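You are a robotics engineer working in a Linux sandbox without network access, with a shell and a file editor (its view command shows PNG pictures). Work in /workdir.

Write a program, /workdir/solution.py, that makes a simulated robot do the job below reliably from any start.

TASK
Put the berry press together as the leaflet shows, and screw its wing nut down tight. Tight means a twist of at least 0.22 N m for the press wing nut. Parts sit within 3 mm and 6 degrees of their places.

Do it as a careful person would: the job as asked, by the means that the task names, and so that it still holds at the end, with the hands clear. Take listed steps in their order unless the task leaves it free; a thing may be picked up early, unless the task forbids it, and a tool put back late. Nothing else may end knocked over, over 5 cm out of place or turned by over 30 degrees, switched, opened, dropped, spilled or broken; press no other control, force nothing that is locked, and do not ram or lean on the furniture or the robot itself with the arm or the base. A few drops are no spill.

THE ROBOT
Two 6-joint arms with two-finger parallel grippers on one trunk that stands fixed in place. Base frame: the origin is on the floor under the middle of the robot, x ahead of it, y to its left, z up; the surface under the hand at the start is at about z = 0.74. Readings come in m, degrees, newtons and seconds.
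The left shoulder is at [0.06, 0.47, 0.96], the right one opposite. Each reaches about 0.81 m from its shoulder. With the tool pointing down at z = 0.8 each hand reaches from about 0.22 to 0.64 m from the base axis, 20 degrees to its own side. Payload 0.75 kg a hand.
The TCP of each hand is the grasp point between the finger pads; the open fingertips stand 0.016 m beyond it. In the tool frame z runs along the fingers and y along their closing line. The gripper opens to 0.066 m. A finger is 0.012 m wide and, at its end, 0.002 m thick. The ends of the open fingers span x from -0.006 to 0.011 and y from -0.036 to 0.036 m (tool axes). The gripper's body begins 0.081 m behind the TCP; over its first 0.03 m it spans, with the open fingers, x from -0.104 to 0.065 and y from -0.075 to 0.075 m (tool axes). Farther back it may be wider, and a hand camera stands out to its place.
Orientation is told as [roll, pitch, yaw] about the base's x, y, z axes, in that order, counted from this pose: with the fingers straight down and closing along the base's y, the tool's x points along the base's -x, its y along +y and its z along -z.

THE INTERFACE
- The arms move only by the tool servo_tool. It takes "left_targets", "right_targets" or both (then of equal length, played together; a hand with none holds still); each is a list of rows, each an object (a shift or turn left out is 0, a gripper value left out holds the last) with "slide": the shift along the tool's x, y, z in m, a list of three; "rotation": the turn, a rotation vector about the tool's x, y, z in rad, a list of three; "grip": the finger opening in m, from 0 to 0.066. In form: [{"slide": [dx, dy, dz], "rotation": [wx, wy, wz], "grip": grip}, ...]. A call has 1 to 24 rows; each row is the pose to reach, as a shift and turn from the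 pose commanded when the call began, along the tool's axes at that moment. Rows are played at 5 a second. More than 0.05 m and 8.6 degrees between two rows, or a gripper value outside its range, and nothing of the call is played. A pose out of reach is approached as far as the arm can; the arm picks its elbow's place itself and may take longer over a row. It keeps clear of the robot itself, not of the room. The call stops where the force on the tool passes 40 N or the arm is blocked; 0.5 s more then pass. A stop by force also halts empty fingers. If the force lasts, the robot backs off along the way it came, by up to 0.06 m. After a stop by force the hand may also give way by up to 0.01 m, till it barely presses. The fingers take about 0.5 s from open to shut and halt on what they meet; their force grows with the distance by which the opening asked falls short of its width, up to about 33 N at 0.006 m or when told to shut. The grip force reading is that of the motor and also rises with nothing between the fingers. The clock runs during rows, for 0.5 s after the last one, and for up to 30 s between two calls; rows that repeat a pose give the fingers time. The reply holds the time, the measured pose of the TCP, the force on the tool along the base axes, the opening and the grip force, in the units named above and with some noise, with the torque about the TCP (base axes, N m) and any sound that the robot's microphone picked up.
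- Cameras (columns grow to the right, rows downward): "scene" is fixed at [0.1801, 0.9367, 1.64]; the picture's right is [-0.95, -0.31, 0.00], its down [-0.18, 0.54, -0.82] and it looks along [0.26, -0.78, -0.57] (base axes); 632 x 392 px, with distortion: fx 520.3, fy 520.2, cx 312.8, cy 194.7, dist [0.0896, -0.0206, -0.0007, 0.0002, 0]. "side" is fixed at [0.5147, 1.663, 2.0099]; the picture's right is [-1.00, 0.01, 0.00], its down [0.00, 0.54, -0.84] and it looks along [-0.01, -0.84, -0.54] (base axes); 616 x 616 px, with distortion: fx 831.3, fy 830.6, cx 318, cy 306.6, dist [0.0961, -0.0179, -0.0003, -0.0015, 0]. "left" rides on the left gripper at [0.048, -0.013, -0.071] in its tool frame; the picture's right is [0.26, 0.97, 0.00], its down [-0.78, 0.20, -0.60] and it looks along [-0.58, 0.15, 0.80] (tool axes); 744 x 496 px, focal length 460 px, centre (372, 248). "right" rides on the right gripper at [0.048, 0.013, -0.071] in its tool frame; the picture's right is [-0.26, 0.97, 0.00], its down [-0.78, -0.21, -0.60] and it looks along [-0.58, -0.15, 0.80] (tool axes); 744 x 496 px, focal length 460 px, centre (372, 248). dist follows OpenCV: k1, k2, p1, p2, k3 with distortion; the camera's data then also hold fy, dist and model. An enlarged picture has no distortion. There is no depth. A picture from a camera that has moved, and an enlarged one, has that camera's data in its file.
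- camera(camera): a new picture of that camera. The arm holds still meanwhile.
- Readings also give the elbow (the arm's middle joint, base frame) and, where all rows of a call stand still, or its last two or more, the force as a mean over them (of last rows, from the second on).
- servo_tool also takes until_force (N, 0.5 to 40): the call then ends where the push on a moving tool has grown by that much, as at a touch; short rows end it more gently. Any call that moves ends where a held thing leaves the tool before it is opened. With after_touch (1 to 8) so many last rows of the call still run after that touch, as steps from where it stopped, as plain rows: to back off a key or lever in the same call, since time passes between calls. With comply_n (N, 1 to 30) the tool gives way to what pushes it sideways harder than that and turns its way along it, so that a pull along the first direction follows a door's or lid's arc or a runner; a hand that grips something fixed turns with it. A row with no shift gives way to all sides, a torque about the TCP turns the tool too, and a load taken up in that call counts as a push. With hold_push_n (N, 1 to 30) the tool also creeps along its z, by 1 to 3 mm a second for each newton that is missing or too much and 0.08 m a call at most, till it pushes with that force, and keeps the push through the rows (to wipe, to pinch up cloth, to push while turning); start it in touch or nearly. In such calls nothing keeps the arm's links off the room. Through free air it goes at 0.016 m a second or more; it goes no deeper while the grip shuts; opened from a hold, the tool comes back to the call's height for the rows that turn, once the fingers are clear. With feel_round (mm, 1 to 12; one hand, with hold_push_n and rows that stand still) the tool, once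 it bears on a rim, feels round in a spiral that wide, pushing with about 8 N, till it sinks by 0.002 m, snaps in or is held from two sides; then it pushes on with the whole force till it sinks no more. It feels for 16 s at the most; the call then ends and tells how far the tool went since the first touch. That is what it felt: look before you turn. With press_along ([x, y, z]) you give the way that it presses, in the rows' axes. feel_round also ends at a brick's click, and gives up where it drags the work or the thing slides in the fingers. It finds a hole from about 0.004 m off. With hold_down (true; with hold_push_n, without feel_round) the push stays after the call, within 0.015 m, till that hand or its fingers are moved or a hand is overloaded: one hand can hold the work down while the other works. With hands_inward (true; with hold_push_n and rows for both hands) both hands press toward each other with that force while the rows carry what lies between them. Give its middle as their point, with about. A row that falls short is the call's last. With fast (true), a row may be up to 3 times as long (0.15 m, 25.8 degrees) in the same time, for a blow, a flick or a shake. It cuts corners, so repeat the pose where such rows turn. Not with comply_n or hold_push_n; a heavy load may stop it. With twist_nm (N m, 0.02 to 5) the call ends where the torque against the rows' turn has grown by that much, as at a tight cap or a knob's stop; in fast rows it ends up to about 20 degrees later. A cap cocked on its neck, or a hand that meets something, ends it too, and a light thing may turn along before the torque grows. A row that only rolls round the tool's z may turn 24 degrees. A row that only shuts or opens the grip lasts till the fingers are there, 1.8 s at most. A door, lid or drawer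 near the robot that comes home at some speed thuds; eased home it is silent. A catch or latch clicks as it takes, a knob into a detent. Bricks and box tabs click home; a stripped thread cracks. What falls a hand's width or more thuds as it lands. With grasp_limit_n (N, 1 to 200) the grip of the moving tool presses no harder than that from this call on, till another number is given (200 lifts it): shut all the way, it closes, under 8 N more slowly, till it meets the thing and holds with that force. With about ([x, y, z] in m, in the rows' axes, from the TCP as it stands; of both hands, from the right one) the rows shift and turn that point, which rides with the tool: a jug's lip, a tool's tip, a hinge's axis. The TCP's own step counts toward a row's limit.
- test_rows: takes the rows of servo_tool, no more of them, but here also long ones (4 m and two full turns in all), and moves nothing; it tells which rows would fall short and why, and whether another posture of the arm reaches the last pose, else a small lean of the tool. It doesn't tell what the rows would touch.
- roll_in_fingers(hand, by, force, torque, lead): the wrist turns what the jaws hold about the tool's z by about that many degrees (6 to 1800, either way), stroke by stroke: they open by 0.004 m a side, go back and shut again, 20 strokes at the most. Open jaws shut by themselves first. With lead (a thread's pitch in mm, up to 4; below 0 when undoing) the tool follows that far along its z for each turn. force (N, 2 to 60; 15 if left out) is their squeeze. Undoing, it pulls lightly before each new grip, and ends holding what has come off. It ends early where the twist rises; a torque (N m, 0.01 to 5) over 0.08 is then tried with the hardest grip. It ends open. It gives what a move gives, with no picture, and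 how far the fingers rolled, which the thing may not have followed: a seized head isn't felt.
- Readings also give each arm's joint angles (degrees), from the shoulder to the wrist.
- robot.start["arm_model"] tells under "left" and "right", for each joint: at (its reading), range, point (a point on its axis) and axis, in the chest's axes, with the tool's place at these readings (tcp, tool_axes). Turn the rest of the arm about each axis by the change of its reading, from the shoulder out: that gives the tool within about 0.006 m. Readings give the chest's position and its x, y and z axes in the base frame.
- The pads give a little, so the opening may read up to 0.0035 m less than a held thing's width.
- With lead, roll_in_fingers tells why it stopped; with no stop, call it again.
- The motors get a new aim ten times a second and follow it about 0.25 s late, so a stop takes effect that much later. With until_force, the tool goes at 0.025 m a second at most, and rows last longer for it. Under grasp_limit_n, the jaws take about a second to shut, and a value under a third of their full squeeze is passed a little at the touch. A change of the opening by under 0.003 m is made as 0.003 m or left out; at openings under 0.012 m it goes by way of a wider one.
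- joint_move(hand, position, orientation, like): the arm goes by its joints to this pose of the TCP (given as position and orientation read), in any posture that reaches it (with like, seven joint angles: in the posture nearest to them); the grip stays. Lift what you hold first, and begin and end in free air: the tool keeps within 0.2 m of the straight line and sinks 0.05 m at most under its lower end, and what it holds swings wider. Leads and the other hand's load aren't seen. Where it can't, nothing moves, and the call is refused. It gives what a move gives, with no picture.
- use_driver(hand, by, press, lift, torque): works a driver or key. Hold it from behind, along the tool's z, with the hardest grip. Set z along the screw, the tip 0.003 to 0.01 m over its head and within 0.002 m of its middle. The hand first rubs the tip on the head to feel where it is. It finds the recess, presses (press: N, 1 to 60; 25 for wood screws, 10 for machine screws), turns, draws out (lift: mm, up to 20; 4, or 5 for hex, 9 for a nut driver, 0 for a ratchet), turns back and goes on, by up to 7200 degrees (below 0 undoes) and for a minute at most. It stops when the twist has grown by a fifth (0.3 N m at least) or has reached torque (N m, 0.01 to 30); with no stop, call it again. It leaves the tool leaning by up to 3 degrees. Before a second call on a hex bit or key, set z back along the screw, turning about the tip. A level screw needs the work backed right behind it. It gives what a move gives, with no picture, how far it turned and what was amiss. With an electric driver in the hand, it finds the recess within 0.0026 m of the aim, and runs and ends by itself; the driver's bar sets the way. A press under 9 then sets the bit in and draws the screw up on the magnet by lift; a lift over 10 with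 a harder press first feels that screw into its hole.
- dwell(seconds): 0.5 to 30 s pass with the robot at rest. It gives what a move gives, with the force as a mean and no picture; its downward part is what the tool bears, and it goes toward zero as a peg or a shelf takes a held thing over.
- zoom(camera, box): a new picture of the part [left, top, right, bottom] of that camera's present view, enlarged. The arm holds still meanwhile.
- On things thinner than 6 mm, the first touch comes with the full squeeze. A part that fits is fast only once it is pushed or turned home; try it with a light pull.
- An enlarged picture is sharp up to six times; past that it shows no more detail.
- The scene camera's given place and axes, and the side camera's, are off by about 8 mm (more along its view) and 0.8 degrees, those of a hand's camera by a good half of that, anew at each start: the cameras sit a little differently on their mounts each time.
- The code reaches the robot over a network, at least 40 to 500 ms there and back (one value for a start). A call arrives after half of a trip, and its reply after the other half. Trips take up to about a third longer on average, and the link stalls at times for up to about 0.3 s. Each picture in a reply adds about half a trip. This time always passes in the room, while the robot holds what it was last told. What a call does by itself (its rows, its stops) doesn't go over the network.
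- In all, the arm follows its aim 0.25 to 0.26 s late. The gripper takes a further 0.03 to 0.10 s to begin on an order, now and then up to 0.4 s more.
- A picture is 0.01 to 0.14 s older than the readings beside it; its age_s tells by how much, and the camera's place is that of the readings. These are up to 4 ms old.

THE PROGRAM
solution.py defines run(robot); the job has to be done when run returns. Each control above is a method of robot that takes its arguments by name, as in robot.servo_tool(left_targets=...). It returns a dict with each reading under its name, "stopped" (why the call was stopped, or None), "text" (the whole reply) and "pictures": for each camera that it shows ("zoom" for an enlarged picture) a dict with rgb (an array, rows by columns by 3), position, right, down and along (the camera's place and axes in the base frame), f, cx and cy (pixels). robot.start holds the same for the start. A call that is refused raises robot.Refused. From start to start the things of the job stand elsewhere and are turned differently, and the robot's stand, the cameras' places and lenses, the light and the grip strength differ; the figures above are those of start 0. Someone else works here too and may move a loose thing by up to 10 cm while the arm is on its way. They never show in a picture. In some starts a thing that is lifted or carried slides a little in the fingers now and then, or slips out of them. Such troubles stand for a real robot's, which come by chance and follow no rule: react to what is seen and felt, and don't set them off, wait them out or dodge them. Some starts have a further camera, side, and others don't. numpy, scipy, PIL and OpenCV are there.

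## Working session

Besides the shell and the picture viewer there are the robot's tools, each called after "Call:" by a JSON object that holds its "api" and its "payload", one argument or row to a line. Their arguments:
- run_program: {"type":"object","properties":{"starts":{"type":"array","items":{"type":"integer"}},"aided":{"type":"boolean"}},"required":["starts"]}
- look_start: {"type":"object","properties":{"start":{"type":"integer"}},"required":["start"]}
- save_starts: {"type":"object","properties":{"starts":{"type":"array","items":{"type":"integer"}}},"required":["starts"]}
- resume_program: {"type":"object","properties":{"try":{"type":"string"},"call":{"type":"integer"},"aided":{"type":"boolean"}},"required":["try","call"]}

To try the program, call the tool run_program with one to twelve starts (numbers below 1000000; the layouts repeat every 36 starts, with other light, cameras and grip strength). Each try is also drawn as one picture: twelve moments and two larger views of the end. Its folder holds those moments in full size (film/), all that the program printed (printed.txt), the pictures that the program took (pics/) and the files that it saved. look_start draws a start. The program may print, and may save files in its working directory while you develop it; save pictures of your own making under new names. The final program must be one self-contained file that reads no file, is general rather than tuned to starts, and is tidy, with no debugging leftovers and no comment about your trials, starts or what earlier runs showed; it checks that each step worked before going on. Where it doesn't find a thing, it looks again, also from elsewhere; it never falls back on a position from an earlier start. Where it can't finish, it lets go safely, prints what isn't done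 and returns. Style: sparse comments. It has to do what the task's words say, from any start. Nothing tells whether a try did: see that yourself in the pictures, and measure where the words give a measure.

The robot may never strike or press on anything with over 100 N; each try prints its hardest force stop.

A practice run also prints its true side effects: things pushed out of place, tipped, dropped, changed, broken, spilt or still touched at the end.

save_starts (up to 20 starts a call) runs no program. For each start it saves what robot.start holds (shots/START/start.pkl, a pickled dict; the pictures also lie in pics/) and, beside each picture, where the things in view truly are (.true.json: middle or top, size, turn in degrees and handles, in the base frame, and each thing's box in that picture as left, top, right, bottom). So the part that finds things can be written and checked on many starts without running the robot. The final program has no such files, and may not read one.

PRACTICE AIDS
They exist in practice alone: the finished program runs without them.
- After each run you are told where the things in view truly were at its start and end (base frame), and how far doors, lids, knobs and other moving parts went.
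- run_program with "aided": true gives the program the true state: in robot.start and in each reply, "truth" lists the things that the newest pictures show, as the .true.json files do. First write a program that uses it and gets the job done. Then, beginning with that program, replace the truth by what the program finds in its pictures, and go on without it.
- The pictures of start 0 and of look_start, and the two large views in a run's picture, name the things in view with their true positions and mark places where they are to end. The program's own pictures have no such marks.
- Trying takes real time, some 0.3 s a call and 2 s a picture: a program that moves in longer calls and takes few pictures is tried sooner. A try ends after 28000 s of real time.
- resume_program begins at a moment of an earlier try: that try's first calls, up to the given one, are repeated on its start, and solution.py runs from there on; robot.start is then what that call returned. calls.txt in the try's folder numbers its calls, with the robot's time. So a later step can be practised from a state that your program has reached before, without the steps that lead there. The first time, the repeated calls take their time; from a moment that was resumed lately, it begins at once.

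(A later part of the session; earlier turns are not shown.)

```bash
cd /workdir; cat src/h_handling.py
```

```text
# ---------------------------------------------------------------- picking up and setting down

PAD = mm(3.3, 0, 9)
UNLOADED = np.zeros((0, 3))


class Grasp:
    """The tool's pose in a thing's frame, with the fingers' pads at a point of it."""

    def __init__(self, at, towards, tilt, width, spare, slant=0.0):
        R = rot(EY * slant) @ leaning(towards, tilt)
        self.T, self.tilt = pose(at - R @ PAD, R), tilt
        self.width, self.opening = width, min(width + 2 * spare, OPEN)
        self.release = min(width + 12 * MM, OPEN)


class Seat:
    """Where a thing is to stand.

    entry: how far above that its foot meets what guides it; aside: where it waits to be measured;
    drop: how far above it may be let go where the hand has no room; stroke: how far it is then screwed on.
    """

    def __init__(self, T, entry=0.0, aside=(0, 0, 0), drop=0.0, stroke=0.0):
        self.T, self.entry, self.aside, self.drop, self.stroke = T, entry, np.array(aside, float), drop, stroke

    def raised(self, height, turn=0.0):
        return shifted(self.T, EZ * height) @ upright((0, 0, 0), turn)


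def backed(T, distance):
    return T @ pose(-EZ * distance)


def way_out(T):
    return shifted(backed(T, 0.03), EZ * 0.008)


def merit(room, clear):
    if room < 0 or clear < 1.5 * MM:
        return -np.inf
    return -np.exp(-room / (7 * DEG)) - np.exp(-clear / (5 * MM))


class Handling(Cell):
    def best_pick(self, hand, thing, grasp, T=None):
        """The merit and the tool's pose of the best way to take a thing that stands at T."""
        T = thing.frame.world if T is None else T
        others = self.space(hand, [thing], grasp.opening, UNLOADED, [])
        others.table -= 5 * MM
        own = Space(hand, [Body(thing.shape, Frame(T))], -np.inf, grasp.opening)
        best = -np.inf, None
        for likeness in thing.likenesses():
            at = T @ likeness @ grasp.T
            way = np.array([backed(at, 0.045), backed(at, 0.022), at, shifted(at, EZ * 0.035)])
            score = merit(*others.rate(way)) if at[2, 2] < -0.3 else -np.inf
            if score > best[0] and own.rate(way[:3])[1] > 0:
                best = score, at
        return best

    def way_down(self, grip, seat, turn, drop):
        heights = np.linspace(seat.entry + 8 * MM, drop, 2 + int(seat.entry / 0.03))
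        way = [seat.raised(z, turn) @ grip for z in heights]
        way += [seat.raised(drop, turn - a) @ grip for a in np.arange(seat.stroke, 0, -0.4)[::-1]]
        return np.array([shifted(way[0], seat.aside)] + way + [way_out(way[-1])])

    def best_turn(self, hand, thing, grip, opening, seat):
        """The merit, the turn and the height of release of the best way to set a thing on its seat."""
        space = self.space(hand, [thing], opening, UNLOADED, [])
        space.table -= 5 * MM
        best = -np.inf, None, None
        for turn in np.arange(0, 2 * np.pi, 10 * DEG) if seat.stroke else thing.turns():
            for drop in np.arange(0, seat.drop + MM, 4 * MM):
                room, clear = space.rate(self.way_down(grip, seat, turn, drop))
                score = merit(room, clear) - drop / 0.08
                if score > best[0]:
                    best = score, turn, drop
                if room < 0 or clear > 12 * MM:
                    break
        return best

    def check_place(self, hand, thing, mm, deg, least):
        T, views = thing.frame.world, [hand.picture()]
        thing.cov = resting(T, mm, deg / 3 if thing.flat and tilt_of(T) < 10 * DEG else deg)
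        if not (self.see(views, [thing], least=least)
                or self.see(views + self.zooms(thing.centre, 0.12), [thing], least=least)):
            raise Lost('the %s is not where it was' % thing.name)
        return views

    def look_over(self, hand, thing, near):
        """Checks from a safe distance, on the way to a pose, that a thing still stands in its place."""
        for T in self.viewpoints(hand, thing.centre, (0.2, 0.25), (30, 45), near, [])[:1]:
            self.make_room(hand, [T])
            self.go(hand, T, OPEN)
            views = self.check_place(hand, thing, 3, 3, 0.6)
            if thing is self.hoop:
                self.scan(views, thing, resting(thing.frame.world, 0.3, 3))

    def take(self, hand, thing, grasp, rise=0.035):
        """Takes a thing and lifts it a little, unless a closer look calls for a new plan."""
        at, was = self.best_pick(hand, thing, grasp)[1], thing.frame.world
        self.make_room(hand, [at, backed(at, 0.045)])
        self.look_over(hand, thing, at)
        at = self.best_pick(hand, thing, grasp)[1]
        if at is None or np.abs(gap(was, thing.frame.world)[3:]).max() > 15 * DEG:
            return
        thing.frame.T = thing.home = at @ inv(grasp.T)
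        self.go(hand, backed(at, 0.045), grasp.opening)
        self.check_place(hand, thing, 2, 2, 0.5)
        hand.hold = grasp
        hand.glide(backed(thing.frame.world @ grasp.T, 0.02))
        self.check_place(hand, thing, 1.5, 1.5, 0.45)
        at = thing.frame.world @ grasp.T
        hand.glide(at, relax=False)
        hand.settle(apply(at, PAD), PAD, 1.0 * MM, 1.2 * MM, 3)
        hand.relax()
        hand.grip(0, 5)
        if not -4.5 * MM < hand.width - grasp.width < 2.5 * MM:
            raise Lost('the fingers missed the ' + thing.name)
        across = hand.tool.T[:3, 1]
        T = shifted(thing.frame.world, across * (across @ (apply(hand.tool.T, PAD) - apply(at, PAD))))
        thing.put(T, spread(0.7, 1), hand.tool)
        hand.held = thing
        if thing.flat:
            self.lay_flush(hand)
        if rise:
            hand.friction.load(thing.weight)
            hand.glide(shifted(hand.tool.T, EZ * rise), 0.005, free=False)
        self.feel(hand)

    def lay_flush(self, hand):
        """The pads turn a flat thing till its faces lie against them."""
        T = hand.held.frame.T
        face = T[:3, np.argmax(np.abs(T[1, :3]))]
        T = pose(PAD, rot(np.cross(face, EY) * np.sign(face[1]))) @ pose(-PAD) @ T
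        hand.held.frame.T = shifted(T, -EY * T[1, 3])
        hand.held.cov = self.loosened(hand, [0.7, 0.15, 0.7], [0.3, 1, 0.3])

    def loosened(self, hand, mm, deg):
        """The covariance of a held thing that may have shifted along, and turned about, the tool's axes."""
        back = inv(hand.held.frame.T)
        return pivoted(apply(back, PAD), back[:3, :3], mm, deg)

    def feel(self, hand):
        if not hand.holding():
            raise Lost('the %s slipped out of the fingers' % hand.held.name)

    def post(self, watcher, thing, seat, way, anew):
        """Brings a hand to where it has a good view of a thing above its seat, clear of the other's way."""
        hand, above = self.other(watcher), seat.raised(seat.entry + 11 * MM)
        point, axis = apply(above, thing.middle * 0.5) - EZ * 0.02, apply(above, np.outer([0, 1, 2], thing.middle))
        others = hand.bodies + [b for T in way[[1, len(way) // 2, -2, -1]] for b in hand.bodies_at(T)]
        options, was, back = [], watcher.tool.T, inv(self.base.frame.T)
        poses = self.viewpoints(watcher, point, (0.21, 0.27), (22, 38, 52), others=others)
        if self.space(watcher, others=others).clearance(watcher.q) > 0.02:
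            poses.append(was)
        for T in poses:
            watcher.tool.T = T
            eye, seen = watcher.camera.world[:3, 3], self.in_sight(thing, watcher.camera, watcher.lens_data)
            across = np.linalg.norm(np.cross(unit((point - eye) * [1, 1, 0]), unit(hand.tool.T[:3, 2] * [1, 1, 0])))
            score = np.sqrt(seen[0] * (20 + min(seen[1], 500))) * (0.7 + across)
            if thing.flat:
                score *= 1 - 0.5 * self.base.shape.hides(apply(back, eye), apply(back, axis), 8 * MM).mean()
            if anew:
                score *= min(0.4 + 5 * np.linalg.norm(T[:3, 3] - was[:3, 3]), 1)
            options.append((score * (1.3 if T is was else 1), T))
        watcher.tool.T = was
        best = max(options, key=first, default=(0, self.rest_pose(watcher)))[1]
        if best is not was:
            self.go(watcher, best, OPEN, polite=True)

    def in_sight(self, thing, frame, lens):
        """How much of a thing and of the base a camera would show."""
        probe = copy.copy(self.eyes[0].whole)
        probe.frame, (probe.f, probe.size, probe.centre) = frame, lens
        self.stage([probe], [thing])
        return [probe.edges(body)[4].sum() for body in (thing, self.base)]

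    def room_view(self, thing):
        """An enlarged picture from the fixed camera that has the better sight of a thing."""
        def sight(eye):
            return self.in_sight(thing, eye.frame, (4 * eye.whole.f, 4 * eye.whole.size, 4 * eye.whole.centre))[0]

        centre = thing.centre + 0.05 * unit(self.base.centre - thing.centre)
        view = max(self.eyes, key=sight).picture(centre, 0.12)
        return [view] if view else []

    def all_views(self, thing):
        return [hand.picture() for hand in self.hands] + self.room_view(thing)

    def watch(self, hand, slid, swung):
        """Measures where the held thing is, with all cameras; it may have slid or swung farther than expected."""
        thing = hand.held
        self.feel(hand)
        views, known = self.all_views(thing), thing.cov

        def trial(slid, swung, odds, **search):
            across, askew = (0.05, 0.08) if thing.flat else (0.25 * slid, 0.3 * swung)
            thing.cov = known + self.loosened(hand, [slid, across, slid], [askew, swung, askew])
            fit = self.attempt(views, [thing], **search)
            return fit.evidence(thing) - odds, fit

        best = trial(slid, swung, 0)
        for seed, wider in enumerate(((4, 4), (7, 5), (4, 10), (8, 25), (6, 6))):
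            if best[1].share(thing)[0] < 0.83:
                best = max(best, trial(*wider, 9, seed=seed), key=first)
        found = best[1].result
        for along in mm(-12, -9, -6, -3, 3, 6) if thing.flat else ():
            start = {**found, thing.frame: found[thing.frame] @ pose(EZ * along)}
            best = max(best, trial(8, 8, 9, reach=0, start=start), key=first)
        thing.cov, (share, amount) = known, best[1].share(thing)
        if share < 0.55 or amount < 12:
            raise Trouble('cannot make out the %s in the hand' % thing.name)
        self.adopt(best[1], [thing])

    def hover(self, hand, seat, anew):
        """Brings the held thing to just above the entry of its seat; gives the turn and the drop."""
        thing, height = hand.held, seat.entry + 11 * MM

        def plan():
            _, turn, drop = self.best_turn(hand, thing, inv(thing.frame.T), hand.hold.release, seat)
            if turn is None:
                raise Trouble('no way to set the %s down' % thing.name)
            return turn, drop

        turn, drop = plan()
        way = self.way_down(inv(thing.frame.T), seat, turn, drop)
        self.make_room(hand, way)
        self.go(hand, shifted(way[0], EZ * 8 * MM))
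        self.post(self.other(hand), thing, seat, way, anew)
        self.watch(hand, 1.5, 3)
        if thing.symmetry:
            turn = plan()[0]
        for _ in range(4):
            hand.glide(seat.raised(height, turn) @ inv(thing.frame.T))
            self.watch(hand, 0.5, 0.7)
            off = np.abs(gap(seat.raised(height, turn), thing.frame.world))
            if off[:3].max() < 5 * MM and off[3:].max() < 2 * DEG:
                break
        hand.glide(seat.raised(height - 6 * MM, turn) @ inv(thing.frame.T), relax=False)
        hand.settle(seat.raised(height - 6 * MM)[:3, 3], thing.frame.T[:3, 3])
        return turn, drop

    def set_down(self, hand, seat, anew=False):
        thing = hand.held
        turn, drop = self.hover(hand, seat, anew)
        for _ in range(3):
            if all(hand.lower(seat.raised(height)[:3, 3], thing.frame.T[:3, 3], pace, 0.5 * MM) < 3 * MM
                   for height, pace in ((max(seat.entry - 24 * MM, drop), 4 * MM), (drop, 8 * MM))):
                break
            hand.relax()
            self.watch(hand, 1.5, 3)
            off = gap(seat.raised(0, turn), thing.frame.world)
            self.note(hand, drop, seat)
            if (off[2] < max(seat.drop, 3 * MM) or not seat.entry) and np.hypot(*off[3:5]) < 4 * DEG:
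                break
            if off[2] > seat.entry - 0.012:
                raise Trouble('the %s does not go in' % thing.name)
            hand.lift(6 * MM)
            hand.glide(seat.raised(off[2] + 6 * MM, turn) @ inv(thing.frame.T), 0.003, free=False)
        else:
            raise Trouble('the %s does not go down' % thing.name)
        self.note(hand, drop, seat)
        if seat.stroke:
            self.watch(hand, 1, 2)
            down = gap(seat.T, thing.frame.world)[2] - 3 * MM
            poses = [seat.raised(down, turn - a) @ inv(thing.frame.T) for a in np.linspace(0, seat.stroke, 25)[1:]]
            hand.follow(hand.error.solve(poses), free=False, relax=False)
        self.let_go(hand)
        thing.put(seat.raised(0, turn - seat.stroke), spread(1, 1))

    def let_go(self, hand):
        if hand.held:
            hand.held.put(hand.held.frame.world, hand.held.cov)
        hand.held = None
        hand.friction.load(0)
        hand.relax()
        hand.grip(hand.hold.release)
        hand.glide(way_out(hand.tool.T), 0.005)
        hand.hold = None

    def note(self, *args):
        pass
```

```bash
cd /workdir; cat src/i_job.py
```

```text
# ---------------------------------------------------------------- the job

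def grasps(at, towards, width, spare, tilts):
    return [Grasp(mm(*at), towards * DEG, tilt * DEG, width * MM, spare * MM) for tilt in tilts]


def both_ways(tilts):
    return [sign * tilt for tilt in tilts for sign in (1, -1)]


class Job(Handling):
    def __init__(self, robot):
        super().__init__(robot)
        self.sockets = {}
        self.grid.grasps = grasps((0, 0, 16), 0, 28, 10, np.arange(45, 61, 2.5))
        self.plate.grasps = grasps((0, 0, 76), 0, 29.6, 10, range(30, 51, 4))
        self.block.grasps = grasps((0, 0, 21), 0, 50, 8, range(20, 61, 5))
        self.collar.grasps = grasps((0, 0, 11.5), 0, 38, 10, range(20, 56, 5))
        self.hoop.grasps = [g for way in (90, -90) for g in grasps((59.8, 0, 31), way, 5.9, 5, range(10, 51, 5))]
        self.nut.grasps = grasps((0, 0, 12.5), 0, 25.6, 8, range(30, 61, 5))
        self.grid.weight, self.hoop.weight, self.plate.weight, self.block.weight, self.collar.weight = 0.8, 1.5, 4.5, 0.5, 0.7
        self.plate.rescues = grasps((0, 0, 76), 0, 29.6, 10, both_ways(range(45, 106, 10)))
        self.block.rescues = grasps((0, 0, 21), 0, 50, 8, both_ways(range(40, 91, 10)))
        self.nut.rescues = grasps((-23, 0, 24), 0, 5.3, 9, range(30, 56, 5))
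        self.nut.rescues += [Grasp(mm(-23.5, -4 * np.sign(way * t), 25), way * DEG, t * DEG, 17.5 * MM, 4 * MM, -24 * DEG)
                             for way in (90, -90) for t in both_ways(range(45, 106, 15))]

    def unpack(self):
        super().unpack()
        standing = grasps((0, 0, 100), 0, 9.9, 7, range(10, 66, 5))
        lying = grasps((0, 0, 92), 0, 9.9, 7, both_ways(range(45, 136, 15)))
        for z, tilts in ((92, range(45, 136, 15)), (70, range(50, 131, 20))):
            lying += [Grasp(mm(0, -7 * np.sign(t), z), 90 * DEG, t * DEG, 30 * MM, 5 * MM) for t in both_ways(tilts)]
        for stave in self.staves:
            stave.grasps, stave.rescues = standing, lying

    def on_rod(self, height, drop=0.0):
        return Seat(self.base.frame.T @ pose(EZ * height), ROD_TOP - height, drop=drop)

    def socket(self, angle):
        T = self.base.frame.T @ upright((0, 0, 0), angle * DEG)
        return Seat(T @ upright([SOCKET_RADIUS, 0, FLOOR], np.pi / 2), SOCKET_TOP - FLOOR, 0.025 * T[:3, 0])

    def spots(self, thing, asides=(0.05, 0.0, -0.05), tumble=(0, 0), pitch=15 * DEG):
        """Seats on the bare table between the arms and the press."""
        rests, seats = thing.rests([tumble], pitch), []
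        radius = np.hypot(*apply(rests[0], thing.skin)[:, :2].T).max()
        others = [t for t in self.known() if t is not thing]
        for aside in asides:
            place = self.base.frame.T[:3, 3] - EX * (0.16 + radius * (tumble[0] == 0)) + EY * aside
            if all(t.shape.distance(apply(inv(t.frame.world), [place + EZ * 0.005]))[0] > radius + 0.03 for t in others):
                seats += [Seat(shifted(rest, place)) for rest in rests]
        return seats

    def rescue_spots(self, thing):
        """Seats where a fallen thing can be stood up, and seats where it can be laid down handier first."""
        asides = (0.3, 0.2, 0.1, 0.0, -0.1)
        lean = 22 * (thing is self.nut and tilt_of(thing.frame.world) > 45 * DEG)
        return self.spots(thing, asides, (lean, 0), 30 * DEG), self.spots(thing, asides, (90, 0), 30 * DEG) * thing.flat

    def choose(self, thing, grasps, seats, spots):
        """The merit, the hand, the grasp and the next seat: one of seats, or a spot from where they are in reach."""
        ways = [(hand, grasp) for hand in self.hands for grasp in grasps]

        def setting(hand, grasp, seats):
            return max([(self.best_turn(hand, thing, grasp.T, grasp.release, s)[0], s) for s in seats],
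                       key=first, default=(-np.inf, None))

        picks = [self.best_pick(hand, thing, grasp)[0] for hand, grasp in ways]
        if max(picks, default=-np.inf) == -np.inf:
            return -np.inf,
        ends = [setting(hand, grasp, seats) for hand, grasp in ways]
        sets = [end[0] - 0.3 * (abs(grasp.tilt) - 0.55) ** 2 for end, (_, grasp) in zip(ends, ways)]
        i = np.argmax(np.add(sets, picks))
        best = sets[i] + picks[i], *ways[i], ends[i][1]
        if best[0] < max(sets) - 1.0:
            firsts, seconds = ([i for i in np.argsort(scores)[::-1][:n] if scores[i] > -np.inf]
                               for scores, n in ((picks, 8), (sets, 3 + 5 * (len(seats) > 1))))
            for spot in spots:
                onward = max([sets[i] + self.best_pick(ways[i][0], thing, ways[i][1], spot.T)[0] for i in seconds],
                             default=-np.inf) - 0.7
                for i in firsts:
                    if onward + picks[i] > best[0]:
                        best = max(best, (onward + picks[i] + setting(*ways[i], [spot])[0], *ways[i], spot), key=first)
        return best

    def plan(self, thing, seat):
        """The hand, the grasp and the next seat on the way to the final one."""
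        best = self.choose(thing, thing.grasps, [seat], self.spots(thing))
        if best[0] < (-2 if 10 * DEG < tilt_of(thing.frame.world) < 170 * DEG else -9):
            best = max(best, self.choose(thing, thing.rescues, *self.rescue_spots(thing)), key=first)
        if best[0] == -np.inf:
            raise OutOfReach('the %s is out of reach' % thing.name)
        return best[1:]

    def sits(self, thing, seat):
        """Whether the pictures show the thing on the seat."""
        turn = np.round(yaw_of(inv(seat.T) @ thing.frame.world) / np.pi) * np.pi
        T = seat.raised(0, turn)
        thing.put(T, spread(1.5, 2))
        if not self.see(self.all_views(thing), [thing], least=0.62):
            return False
        off = np.abs(gap(T, thing.frame.world))
        thing.placed = np.linalg.norm(off[:3]) < 2.8 * MM and np.linalg.norm(off[3:5 + bool(thing.symmetry)]) < 5 * DEG
        return thing.placed

    def back_off(self, hand, seat):
        """Gets a hand that met with trouble into free air."""
        if hand.holding():
            foot = hand.held.frame.world[:3, 3] - seat.T[:3, 3]
            rise = seat.entry + 0.015 - foot[2] if np.hypot(*foot[:2]) < 0.015 else 0.0
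            hand.lift(max(rise, 0.01))
        elif hand.hold:
            self.let_go(hand)
        for arm in self.hands:
            arm.anchor()

    def put_aside(self, hand):
        """Stands the held thing on the table, or lays it down where it cannot stand."""
        thing, grip = hand.held, inv(hand.held.frame.T)
        handy = self.spots(thing)
        if abs(thing.home[2, 3] - self.table) < 3 * MM:
            handy.append(Seat(upright(np.r_[thing.home[:2, 3], self.table], yaw_of(thing.home))))
        for spots in (handy, *self.rescue_spots(thing)):
            options = [(self.best_turn(hand, thing, grip, hand.hold.release, spot)[0], spot) for spot in spots]
            score, spot = max(options, key=first, default=(-np.inf, None))
            if score > -np.inf:
                return self.set_down(hand, spot)
        raise Trouble('no free place for the ' + thing.name)

    def lay_down(self, hand):
        """Lowers the held thing by feel onto the bare table, however it sits in the fingers, and lets go."""
        side = np.sign(hand.chain.shoulder[1])
        for spot in self.spots(hand.held, side * np.array([0.2, 0.1, 0.3, 0.0]))[:1]:
            place = spot.T[:3, 3]
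            self.go(hand, pose(place + EZ * 0.15, leaning(hand.bearing(place), 20 * DEG)))
        hand.lower(np.r_[apply(hand.tool.T, PAD)[:2], self.table + 15 * MM], PAD, 8 * MM)
        self.let_go(hand)

    def find(self, thing, seat):
        """Looks for a thing that has been moved or has fallen."""
        middle = np.r_[thing.centre[:2], self.table]
        guesses = [thing.frame.world] + [thing.home] * (thing.home is not None)
        thing.cov = None
        for hand in self.hands:
            self.rest(hand)
        if np.hypot(*(middle - seat.T[:3, 3])[:2]) < 0.03 and self.sits(thing, seat):
            return
        for place in [middle] + [middle + 0.18 * heading(a) for a in np.radians([180, 90, 270, 0])]:
            thing.put(guesses[0], None)
            if self.track_down(thing, self.views_of(place), place, guesses):
                return
        thing.put(guesses[0], None)
        raise Missing('cannot find the ' + thing.name)

    def fit(self, thing, seat):
        """Brings a thing to its seat, by way of the table where need be, and makes up for mishaps."""
        hand, goal, mishaps, misses, shaken = self.right, seat, 0, 0, False
        for _ in range(50):
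            try:
                if shaken:
                    self.back_off(hand, goal)
                    shaken = False
                if thing.cov is None:
                    self.find(thing, seat)
                elif not hand.held:
                    hand, grasp, goal = self.plan(thing, seat)
                    self.take(hand, thing, grasp)
                    misses = 0
                elif misses > 3:
                    thing.cov = None
                    self.lay_down(hand)
                elif misses > 1:
                    self.put_aside(hand)
                else:
                    self.set_down(hand, goal, misses > 0)
                    if goal is seat and not self.sits(thing, seat):
                        raise Lost('the %s does not sit in its place' % thing.name)
                    if 10 * DEG < tilt_of(goal.T) < 45 * DEG:
                        thing.cov = None
            except Trouble as trouble:
                print(trouble)
                mishaps, misses, shaken = mishaps + (5 if isinstance(trouble, Missing) else 1), misses + 1, True
                if isinstance(trouble, Lost) or (hand.held and not hand.holding()):
                    thing.cov = None
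                if mishaps > 9 or isinstance(trouble, OutOfReach):
                    raise
            if thing.placed:
                return
        raise Trouble('the %s does not get to its place' % thing.name)

    def withdraw(self):
        """Sets down what is still held and takes both hands away."""
        for hand in self.hands:
            for move in (lambda h: h.holding() and self.put_aside(h), lambda h: h.holding() and self.lay_down(h),
                         lambda h: h.hold and self.let_go(h), self.rest):
                try:
                    move(hand)
                except Trouble as trouble:
                    print(trouble)

    def fill(self, angle):
        """Puts a stave into a socket: a stray one if it can be had, else the one nearest to the left arm's side."""
        def urgency(stave):
            return (tilt_of(stave.frame.world) > 10 * DEG) + 3 * stave.centre[1] - stave.centre[0]

        for stave in sorted((s for s in self.staves if not s.placed), key=urgency, reverse=True):
            try:
                self.sockets[stave] = self.socket(angle)
                return self.fit(stave, self.sockets[stave])
            except OutOfReach:
                continue
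        raise Trouble('no stave is within reach')

    def lean(self, stave, views):
        """How far a stave leans in its socket, or None if it is not there."""
        T, options = self.sockets[stave].T, []
        for lean, odds in ((0, 0), (4.5 * DEG, 9), (-4.5 * DEG, 9)):
            stave.put(T, spread(0.4, [3, 0.5, 0.7]))
            fit = self.attempt(views, [stave], reach=0, start={stave.frame: T @ pose(R=rot(EX * lean))})
            options.append((fit.evidence(stave) - odds, fit))
        fit = max(options, key=first)[1]
        stave.put(fit.result[stave.frame], spread(0.7, 0.7))
        return None if fit.evidence(stave) < 0 else tilt_of(inv(T) @ stave.frame.world)

    def straighten(self, stave):
        seat = self.sockets[stave]
        score, hand, grasp = max([(self.best_pick(h, stave, g)[0], h, g) for h in self.hands for g in stave.grasps], key=first)
        try:
            if score > -np.inf:
                self.take(hand, stave, grasp, 0.0)
            if hand.held:
                T = stave.frame.world
                hand.glide(upright(T[:3, 3], yaw_of(T)) @ inv(stave.frame.T), 0.002, free=False)
                self.let_go(hand)
        except Trouble as trouble:
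            print(trouble)
            hand.held = None
            stave.put(seat.T, spread(1, 1))
            self.back_off(hand, seat)

    def check_staves(self):
        """Sees to it that every stave still stands upright in its socket."""
        point = apply(self.base.frame.T, [0, 0, FLOOR + 0.07])
        for _ in range(3):
            for hand in self.hands:
                self.look_at(hand, point, (0.22, 0.28), (35, 50))
            views = [hand.picture() for hand in self.hands] + self.zooms(point, 0.12)
            self.see(views)
            leans = {stave: self.lean(stave, views) for stave in self.staves}
            amiss = [stave for stave, lean in leans.items() if lean is None or lean > 2 * DEG]
            if not amiss:
                return
            for stave in amiss:
                if leans[stave] is None:
                    stave.placed, stave.cov = False, None
                    self.fit(stave, self.sockets[stave])
                else:
                    self.straighten(stave)
```

```bash
cd /workdir; cat src/j_nut.py src/z_run.py; cat exp/full.py; cat exp/trace.py; cat ev.sh
```

```text
# ---------------------------------------------------------------- the wing nut

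TIP, PITCH = mm(3.3, 0, 14), 1.7 * MM
WING_RADIUS, WING_HEIGHT = 24 * MM, 24 * MM
THREAD = 10 * MM  # from where the nut meets the thread down to its seat


class Press(Job):
    def __init__(self, robot):
        super().__init__(robot)
        self.wing_grasps = [(grasp, ahead * DEG) for ahead in (0, 12)
                            for grasp in grasps((-23, 0, 24), 0, 5.3, 9, range(35, 56, 5))]

    def nudge(self, hand):
        """Pushes a wing of the nut round on the table, towards the line of the arm; tells whether it could."""
        nut = self.nut

        def plan(tilt, slant, sweep, way, near):
            T = nut.frame.world
            towards = hand.bearing(T[:3, 3])
            off, R = way * ((way * (yaw_of(T) - towards)) % np.pi), leaning(towards + slant, tilt)
            angles = np.linspace(off + way * (20 if near else 40) * DEG, max(20 * DEG, abs(off) - sweep) * way, 14)
            radii = WING_RADIUS + near * np.linspace(20 * MM, -45 * MM, 14).clip(0)
            arc = [pose(T[:3, 3] + r * heading(towards + near * np.pi + a) + EZ * WING_HEIGHT - R @ TIP, R)
                   for r, a in zip(radii, angles)]
            poses = np.array([shifted(arc[0], EZ * 0.035), *arc, shifted(arc[-1], EZ * 0.03)])
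            score = merit(*self.space(hand, [nut], 0.0, others=[]).rate(poses))
            return score + sweep / 2 - abs(off) - 0.3 * (tilt + abs(slant) + near), poses

        choices = itertools.product(*map(np.radians, (range(25, 61, 5), (0, 10, -10), (65, 10))), (1, -1), (False, True))
        choice = max(choices, key=lambda c: plan(*c)[0])
        score, poses = plan(*choice)
        if score == -np.inf:
            return False
        self.make_room(hand, poses)
        self.look_over(hand, nut, poses[0])
        self.go(hand, plan(*choice)[1][0], OPEN)
        self.check_place(hand, nut, 2, 2, 0.5)
        poses = plan(*choice)[1]
        hand.grip(0)
        hand.glide(poses[1])
        hand.follow(hand.error.solve(poses[2:-1]), free=False)
        hand.glide(poses[-1])
        nut.cov = None
        self.rest(hand)
        self.locate([nut], [nut.centre])
        return True

    def askew(self, hand):
        """Whether the nut would be much easier to take with its wings in the line of the arm."""
        T = self.nut.frame.world
        for options in (self.nut.grasps, [grasp for grasp, ahead in self.wing_grasps if not ahead]):
            now, best = (max(self.best_pick(hand, self.nut, grasp, P)[0] for grasp in options)
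                         for P in (T, upright(T[:3, 3], hand.bearing(T[:3, 3]))))
            if best > -np.inf:
                return now < min(best - 0.15, -0.6)
        return False

    def plan(self, thing, seat):
        hand = self.left if thing.centre[1] > 0 else self.right
        for _ in range(4 * (thing is self.nut and tilt_of(thing.frame.world) < 10 * DEG)):
            if not (self.askew(hand) and self.nudge(hand)):
                break
        return super().plan(thing, seat)

    def sits(self, thing, seat):
        if thing is not self.nut:
            return super().sits(thing, seat)
        thing.put(seat.raised(0, yaw_of(inv(seat.T) @ thing.frame.world)), spread(1, 1))
        thing.placed = self.sight_nut(self.all_views(thing), 1.5, 5) and self.nut_gap() < THREAD + 3 * MM
        return thing.placed

    def threaded(self, angle=0.0, press=0.0):
        """The nut's pose on the rod's axis, screwed on by an angle."""
        T = inv(self.base.frame.T) @ self.nut.frame.world
        return self.base.frame.T @ upright(EZ * (T[2, 3] - press - angle * PITCH / (2 * np.pi)), yaw_of(T) - angle)

    def nut_gap(self):
        return gap(self.base.frame.T, self.nut.frame.world)[2] - NUT_SEAT

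    def sight_nut(self, views, mm, deg):
        """Measures the nut on the rod; where it does not fit as expected, tries it at all angles."""
        nut, T = self.nut, self.threaded()
        nut.put(T, spread([0.15, 0.15, mm], [0.4, 0.4, deg]))
        if self.see(views, [nut], least=0.68):
            return True
        self.scan(views, nut, spread([0.2, 0.2, 1.5], [0.5, 0.5, 3]))
        if self.see(views, [nut], least=0.55):
            return True
        nut.put(T, nut.cov)
        return False

    def best_stroke(self, way):
        """The hand, the grasp, its pose on the nut, its lead and the angle of the longest stroke."""
        angles, options = way * np.arange(0, 121, 5) * DEG, []
        poses = np.array([self.threaded(a) for a in angles])
        for hand in self.hands:
            for grasp, ahead in self.wing_grasps:
                space = self.space(hand, [self.nut], grasp.opening, UNLOADED, [])
                for turn in (0, np.pi):
                    grip = upright((0, 0, 0), turn - way * ahead) @ grasp.T
                    Q, before = hand.error.solve(poses @ grip), hand.error.solve(poses @ backed(grip, 0.035))
                    room = np.minimum(hand.chain.room(Q), hand.chain.room(before))
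                    n = np.argmin(np.r_[room > 5 * DEG, False])
                    n = n and np.argmin(np.r_[space.clearance(Q[:n]) > 2 * MM, False])
                    if n > 3:
                        score = abs(angles[n - 1]) - 2 * ahead + 0.2 * np.median(room[:n])
                        options.append((score, hand, grasp, grip, ahead, angles[n - 1]))
        if not options:
            raise Trouble('no hand can turn the wing nut')
        return max(options, key=first)[1:]

    def stroke(self, way=1):
        """Turns the nut by a wing as far as one hand can; tells how hard it held against the jaws (1: tight)."""
        nut = self.nut
        hand, grasp, grip, ahead, angle = self.best_stroke(way)
        self.make_room(hand, [backed(self.threaded(a) @ grip, back) for a in (0, angle / 2, angle) for back in (0.035, 0)])
        self.go(hand, backed(self.threaded() @ grip, 0.035), grasp.opening)
        planned = yaw_of(nut.frame.world)
        if not self.sight_nut([hand.picture()], 0.7, 3):
            raise Lost('cannot make out the wing nut on the rod')
        if abs(wrap(yaw_of(nut.frame.world) - planned)) > 10 * DEG:
            return 0.0
        at, hand.hold = self.threaded() @ grip, copy.copy(grasp)
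        hand.glide(at, relax=False)
        hand.settle(apply(at, PAD), PAD, 1.2 * MM, 1.5 * MM, 2)
        if not -3.5 * MM < hand.grip(0, 3) - grasp.width < 7 * MM:
            raise Lost('the fingers missed the wing nut')
        enough = np.interp(hand.squeeze, [20, 33], mm(10, 6))
        angles = np.linspace(0, angle, int(abs(angle) / (5 * DEG) + 1.5))[1:]
        for piece in np.array_split(angles, np.ceil(len(angles) / (3 if self.nut_gap() < 1.5 * MM else 8))):
            poses = np.array([self.threaded(a, 1.5 * MM) for a in piece]) @ grip
            hand.follow(hand.error.solve(poses), free=False, relax=False)
            pried = hand.width - grasp.width
            if pried > enough:
                break
        nut.put(self.threaded(piece[-1] + way * (ahead - np.clip(8 * pried / MM, 0, 8 + 3.3 * abs(pried) / MM) * DEG)), nut.cov)
        self.note(hand, angle, pried)
        hand.hold.release = max(grasp.release, hand.width + 10 * MM)
        self.let_go(hand)
        if not self.sight_nut([hand.picture()], 0.7, 8):
            raise Lost('cannot make out the wing nut on the rod')
        return pried / enough if pried > 2.5 * MM else 0.0

    def screw_down(self):
        """Screws till the nut lies on the collar and its wing pries the jaws open."""
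        centre = gap(self.base.frame.T, self.collar.frame.T)[:2]
        self.collar.put(self.base.frame.T @ pose([*centre, COLLAR_SEAT]), self.collar.cov)
        self.marks.append(self.collar)
        shaken, jams, held = False, 0, 0.0
        for _ in range(60):
            try:
                if shaken:
                    for hand in self.hands:
                        if hand.hold:
                            self.let_go(hand)
                        hand.anchor()
                    self.look_at_nut()
                    shaken = False
                before, held = held, self.stroke()
                if held >= 1 or (held and before):
                    self.look_at_nut()
                    if self.nut_gap() < 1.2 * MM:
                        return
                    jams += 1
                    if jams > 3:
                        break
                    self.stroke(-1)
            except Trouble as trouble:
                print(trouble)
                shaken = True
        raise Trouble('the wing nut does not come down tight')

    def look_at_nut(self):
        for hand in self.hands:
            self.look_at(hand, self.nut.centre, (0.21, 0.27), (15, 30))
        if not self.sight_nut(self.all_views(self.nut), 1.5, 5):
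            raise Lost('cannot make out the wing nut on the rod')


# ---------------------------------------------------------------- the leaflet's steps

def steps(press):
    """Each step's name, and what does it."""
    def staves(angles):
        for angle in angles:
            press.fill(angle)

    def hoop():
        press.check_staves()
        T = press.base.frame.T @ upright([0, 0, FLOOR + STAVE[2] - HOOP_LEDGE], np.pi / 2)
        press.fit(press.hoop, Seat(T, HOOP_LEDGE))

    def nut():
        seat = press.on_rod(NUT_SEAT + THREAD)
        seat.stroke = 90 * DEG
        press.fit(press.nut, seat)

    return [('finding the parts', press.survey),
            ('the drain grid', lambda: press.fit(press.grid, press.on_rod(FLOOR, 24 * MM))),
            ('the far staves', lambda: staves((20, 60, 340, 300))),
            ('the near staves', lambda: staves((100, 220, 180, 260, 140))),
            ('the hoop', hoop),
            ('the plate', lambda: press.fit(press.plate, press.on_rod(PLATE_SEAT, 12 * MM))),
            ('the block', lambda: press.fit(press.block, press.on_rod(BLOCK_SEAT))),
            ('the collar', lambda: press.fit(press.collar, press.on_rod(COLLAR_SEAT))),
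            ('starting the wing nut', nut),
            ('screwing the wing nut tight', press.screw_down)]


def run(robot):
    press = Press(robot)
    todo = steps(press)
    try:
        while todo:
            todo[0][1]()
            todo.pop(0)
        print('The press is put together and its wing nut is tight.')
    except Trouble as trouble:
        print('Gave up, as %s. Not done: %s.' % (trouble, ', '.join(name for name, _ in todo)))
    press.withdraw()

_steps_fit = Job.fit
def _fit(self, thing, seat):
    _steps_fit(self, thing, seat)
    self.count = getattr(self, 'count', 0) + 1
    snap(self, '%02d' % sum(t.placed for t in self.things))
Job.fit = _fit
wrap_method(Press, 'nudge', lambda c, r, t, h: note('nudged', h.name))
wrap_method(Press, 'sits', lambda c, r, t, th, seat: th is c.nut and note('SITS', r, th.name, in_base(c, th), truth_of(c, th)))
wrap_method(Job, 'find', lambda c, r, t, th, seat: note('FOUND', th.name, in_base(c, th), truth_of(c, th)))

def run(robot):
    import traceback
    t0 = _time.time()
    press = begin(robot, Press, RESUME)
    todo = steps(press)
    if RESUME:
        n = sum(t.placed for t in press.things)
        if n < 10:
            order = (20, 60, 340, 300, 100, 220, 180, 260, 140)[max(n - 1, 0):]
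            todo = todo[1:2] * (n == 0) + [('staves', lambda: [press.fill(a) for a in order])] + todo[4:]
        else:
            todo = todo[n - 6:]
    try:
        while todo:
            todo[0][1]()
            if todo[0][0].startswith('finding'): snap(press, '00')
            todo.pop(0)
        print('DONE', in_base(press, press.nut), truth_of(press, press.nut))
    except Trouble as trouble:
        print('Gave up, as %s. Not done: %s.' % (trouble, ', '.join(name for name, _ in todo)))
        snap(press, 'end')
    except Exception:
        print('CRASH', traceback.format_exc())
        snap(press, 'end')
    press.withdraw()
    print('real %.0f s, robot %.0f s, calls %d' % (_time.time() - t0, Trace.t, Trace.calls))
RESUME = None


# ---- dev tracer
import pickle, time as _time, sys as _sys
np.set_printoptions(precision=2, suppress=True, linewidth=200)
class Trace:
    start_path = None; dump = ('watch',); n = 0; calls = 0; truth = {}; t = 0; save = True; verbose = False; cell = None
_out = open('trace.txt', 'w')
def note(*a):
    print('[%d %.0fs]' % (Trace.calls, Trace.t), *a, file=_out, flush=True)
def fmt(d): return '(%s | %s)' % (' '.join('%.1f' % (x / MM) for x in d[:3]), ' '.join('%.1f' % (x / DEG) for x in d[3:]))
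def overlay(view):
    im = view.rgb[..., ::-1].copy()
    cols = [(0, 255, 0), (255, 255, 0), (255, 0, 255), (0, 255, 255), (255, 128, 0)]
    for k, b in enumerate(view.bodies):
        for u in view.edges(b)[2]: cv2.circle(im, (int(u[0] * 16), int(u[1] * 16)), 9, cols[k % 5], -1, cv2.LINE_AA, 4)
    return im
class Spy:
    def __init__(s, robot): s.r = robot; s.start = robot.start; s.Refused = robot.Refused; s.take(robot.start)
    def take(s, r):
        Trace.t = r.get('time_s', Trace.t)
        if r.get('truth'):
            Trace.last = r['truth']
            for t in r['truth']: Trace.truth[t['name']] = t
    def __getattr__(s, name):
        f = getattr(s.r, name)
        def g(**k):
            Trace.calls += 1
            r = f(**k); s.take(r)
            if r.get('stopped'): note('STOPPED', name, r['stopped'])
            txt = r.get('text', '')
            for line in txt.split('\n'):
                if any(w in line.lower() for w in ('sound', 'heard', 'thud', 'click', 'crack', 'slid', 'left the')): note('TEXT', line)
            return r
        return g
def owner(cell, frame):
    for h in cell.hands:
        if frame is h.camera or frame is h.tool: return h.name
    for e in cell.eyes:
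        if frame is e.frame: return e.name
    for t in cell.things:
        if frame is t.frame: return t.name
    return '?'
_attempt, _adopt, _see, _watch = Cell.attempt, Cell.adopt, Cell.see, Handling.watch
def attempt(self, views, subjects, *a, **k):
    fit = _attempt(self, views, subjects, *a, **k)
    Trace.fits.append(fit)
    return fit
def adopt(self, fit, subjects):
    Trace.chosen = fit
    _adopt(self, fit, subjects)
def traced(self, call, caller, subjects, args):
    frames = [h.tool for h in self.hands] + [e.frame for e in self.eyes] + [t.frame for t in subjects]
    before = [f.T.copy() for f in frames]; t0 = _time.time()
    pre = state(self); Trace.fits, Trace.chosen = [], None
    try:
        return call()
    finally:
        if Trace.fits:
            fit, views = Trace.chosen, Trace.fits[0].views
            Trace.n += 1
            if Trace.save and (fit is None or caller in Trace.dump):
                pickle.dump((pre, [(owner(self, v.frame), cv2.imencode('.png', v.rgb)[1], v.f, v.centre) for v in views], [self.things.index(t) for t in subjects], (caller, args), getattr(Trace, 'last', []), fit and state(self)), open('see%03d.pkl' % Trace.n, 'wb'))
            moved = ['%s%s' % (owner(self, f), fmt(gap(b, f.T))) for f, b in zip(frames, before) if np.abs(f.T - b).max() > 1e-9]
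            sh = 'FAILED' if fit is None else ' '.join('%s/%s:%.2f(%d)' % (owner(self, v.frame)[:2], owner(self, b.frame)[-5:], s, n) for (v, b), (s, n) in fit.support.items())
            extra = ''
            if caller == 'watch':
                th = subjects[0]
                extra = 'EV %s pick %s %s' % ([int(f.evidence(th)) for f in Trace.fits], fit and Trace.fits.index(fit), err_of(self, th))
            note('see#%d' % Trace.n, caller, sh, '>', ' '.join(moved), extra, '%.1fs' % (_time.time() - t0))
            if Trace.save:
                for v in views: cv2.imwrite('v%03d_%s.jpg' % (Trace.n, owner(self, v.frame)), overlay(v), [1, 88])
def see(self, views, subjects=(), *a, **k):
    return traced(self, lambda: _see(self, views, subjects, *a, **k), _sys._getframe(1).f_code.co_name, subjects, (a, k))
def watch(self, hand, mm, deg):
    return traced(self, lambda: _watch(self, hand, mm, deg), 'watch', [hand.held], (mm, deg))
Trace.fits = []
Cell.attempt, Cell.adopt, Cell.see, Handling.watch = attempt, adopt, see, watch
def err_of(cell, thing, truth=None):
    D = inv(cell.base.frame.T) @ thing.frame.world
    c = apply(D, thing.middle)
    cands = [t for t in (getattr(Trace, 'last', []) if truth is None else truth) if thing.name in t['name']]
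    if not cands: return 'no truth'
    t = min(cands, key=lambda t: np.linalg.norm(np.array(t['centre']) - [.53, -.05, .74] - c))
    e = (c - (np.array(t['centre']) - [.53, -.05, .74])) / MM
    return 'ERR %.1f %.1f %.1f yaw %.1f tilt %.1f/%s' % (*e, wrap(yaw_of(D) / DEG - t['yaw'], 180) if thing.symmetry else 0, tilt_of(D) / DEG, t['tilt'])
def in_base(cell, thing):
    D = inv(cell.base.frame.T) @ thing.frame.world
    return 'xyz %s yaw %.1f tilt %.1f' % (np.round(D[:3, 3] * 1000, 1), yaw_of(D) / DEG, tilt_of(D) / DEG)

def _note(self, hand, height, seat):
    if not isinstance(seat, Seat):
        return note('STROKE', hand.name[0], 't%.0f a%.0f pried %.1f Mz %.2f' % (hand.hold.tilt / DEG, height / DEG, seat / MM, hand.torque @ hand.tool.T[:3, 2]), in_base(self, self.nut)[14:], truth_of(self, self.nut)[:34])
    note('   lower to %.0f:' % (height / MM), fmt(gap(seat.T, hand.held.frame.world)), 'F', hand.force, 'w %.1f' % (hand.width / MM), 'load %.1f' % hand.friction.x[24])
Handling.note = _note
def wrap_method(cls, name, after=None):
    f = getattr(cls, name)
    def g(self, *a, **k):
        t0 = _time.time()
        r = f(self, *a, **k)
        if after: after(self, r, _time.time() - t0, *a, **k)
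        return r
    setattr(cls, name, g)
wrap_method(Hand, 'grip', lambda h, r, t, w, *a: note('grip', h.name, '%.0f -> %.1f' % (w / MM, r / MM), h.squeeze, 'q', np.round(h.q / DEG)))
wrap_method(Job, 'plan', lambda c, r, t, th, seat: note('plan', th.name, r[0].name, 'tilt %.0f' % (r[1].tilt / DEG), 'direct' if r[2] is seat else 'via %s yaw %.0f' % (r[2].T[:2, 3], yaw_of(r[2].T) / DEG), '%.1fs' % t))
wrap_method(Job, 'sits', lambda c, r, t, th, seat: note('SITS', r, th.name, in_base(c, th), truth_of(c, th)))
def truth_of(cell, thing):
    c = thing.centre - cell.base.frame.T[:3, 3]
    c = cell.base.frame.T[:3, :3].T @ c
    cands = [t for t in getattr(Trace, 'last', []) if thing.name in t['name']]
    if not cands: return 'no truth'
    t = min(cands, key=lambda t: np.linalg.norm(np.array(t['centre']) - [.53, -.05, .74] - c))
    return 'TRUE %s yaw %s tilt %s; believed %s' % (np.round((np.array(t['centre']) - [.53, -.05, .74]) * 1000), t['yaw'], t['tilt'], np.round(c * 1000, 1))

HAND_KEYS = ('angles', 'width', 'squeeze', 'force', 'torque', 'q', 'aim')
def state(cell):
    return copy.deepcopy(dict(calls=Trace.calls, n=Trace.n, table=cell.table, start=Trace.start_path,
             hands=[dict(ex=h.error.x, eP=h.error.P, el=h.error.last, fx=h.friction.x, fP=h.friction.P, cam=h.camera.T,
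                         held=h.held and cell.things.index(h.held), hold=h.hold and vars(h.hold), **{k: getattr(h, k) for k in HAND_KEYS}) for h in cell.hands],
             eyes=[(e.frame.T, e.cov) for e in cell.eyes],
             things=[(t.name, t.frame.T, t.cov, t.placed) for t in cell.things], extra=getattr(cell, 'extra', None), homes=[t.home for t in cell.things]))
def snap(cell, tag):
    pickle.dump(state(cell), open('snap_%s.pkl' % tag, 'wb'))
    note('SNAP', tag, 'call', Trace.calls)
def begin(robot, cls, path=None):
    import os
    if path is None:
        Trace.start_path = None
        pickle.dump(dict(robot.start), open('start.pkl', 'wb'))
        return cls(Spy(robot))
    s = pickle.load(open(path, 'rb'))
    Trace.start_path = s['start'] or os.path.join(os.path.dirname(path), 'start.pkl')
    spy = Spy(robot); spy.start = pickle.load(open(Trace.start_path, 'rb'))
    cell = cls(spy)
    restore(cell, s)
    return cell
def restore(cell, s):
    Trace.calls, Trace.n, cell.table, cell.extra = s['calls'], s['n'], s['table'], s['extra']
    if len(s['things']) > len(cell.things):
        cell.rack.cov = spread(1, 1); cell.unpack()
    for t, (name, T, cov, placed) in zip(cell.things, s['things']):
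        t.frame.T, t.cov, t.placed = T, cov, placed
    for t, home in zip(cell.things, s.get('homes', [])): t.home = home
    for t in cell.staves:
        if t.placed and hasattr(cell, 'sockets'):
            p = apply(inv(cell.base.frame.T), t.centre)
            cell.sockets[t] = cell.socket(20 + 40 * round((np.arctan2(p[1], p[0]) / DEG - 20) / 40))
    for e, (T, cov) in zip(cell.eyes, s['eyes']): e.frame.T, e.cov = T, cov
    for h, d in zip(cell.hands, s['hands']):
        h.error.x, h.error.P, h.error.last, h.friction.x, h.friction.P, h.camera.T = (d[k] for k in ('ex', 'eP', 'el', 'fx', 'fP', 'cam'))
        if len(h.friction.x) == 24: h.friction.x, h.friction.P = np.r_[h.friction.x, 0], np.pad(h.friction.P, (0, 1))
        for k in HAND_KEYS: setattr(h, k, d[k])
        for finger, side in zip(h.fingers, (1, -1)): finger.frame.T = pose(EY * side * h.width / 2)
        h.refresh()
        if d['held'] is not None:
            h.held = cell.things[d['held']]; h.held.frame.parent = h.tool
        if d['hold']:
            h.hold = Grasp.__new__(Grasp); vars(h.hold).update(d['hold'])
def _slide(h, r, t, target, point=(0, 0, 0), *a, **k):
    if Trace.slides: note('      slide miss', np.round((apply(h.tool.T, point) - target) / MM, 1), 'z %.1f' % ((apply(h.tool.T, point)[2] - TABLE) / MM), 'F', h.force, 'w %.1f' % (h.width / MM))
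Trace.slides = False
wrap_method(Hand, 'slide', _slide)

_track = Cell.track_down
def track_down(self, thing, views, place, guesses=()):
    t0, pre = _time.time(), state(self)
    Trace.n += 1
    if Trace.save:
        pickle.dump((pre, [(cv2.imencode('.png', v.rgb)[1], v.f, v.centre, v.frame.T, [(shape_key(self, b.shape), b.frame.T) for b in v.screens]) for v in views], self.things.index(thing), place, guesses, getattr(Trace, 'last', [])), open('track%03d.pkl' % Trace.n, 'wb'))
    r = _track(self, thing, views, place, guesses)
    note('TRACK#%d' % Trace.n, thing.name, r, len(views), 'views', in_base(self, thing), err_of(self, thing), '%.1fs' % (_time.time() - t0))
    if Trace.save:
        for i, v in enumerate(views): cv2.imwrite('v%03d_t%d.jpg' % (Trace.n, i), overlay(v), [1, 88])
    return r
def all_shapes(cell): return [b.shape for b in cell.things + [b for h in cell.hands for b in h.bodies]]
def shape_key(cell, shape): return [s is shape for s in all_shapes(cell)].index(True)
Cell.track_down = track_down
def _lean(c, r, t, stave, views):
    note('LEAN', r if r is None else '%.1f' % (r / DEG), err_of(c, stave))
wrap_method(Job, 'lean', _lean)

_print = print
def print(*a, **k):
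    if 'file' not in k: note('PRINT', *a)
    _print(*a, **k)
#!/bin/bash
# ev.sh NNN : events of all tries of a run
for r in $(ls -d runs/$1_start* | sort -V); do echo "== $r"; grep "PRINT\|FOUND\|FAILED\|TEXT" $r/trace.txt | grep -v "sight_nut FAILED\|PRINT real\|held thing left.*TEXT\|TEXT stopped" | sed 's/; believed.*//; s/; the commanded.*//' | cut -c1-${W:-170};  grep "SITS.*wing" $r/trace.txt | sed 's/.*\] yaw \([-0-9.]*\) tilt.*TRUE.*/start yaw \1/' | tr '\n' ' '; grep STROKE $r/trace.txt | tail -1 | cut -c1-70; done
```

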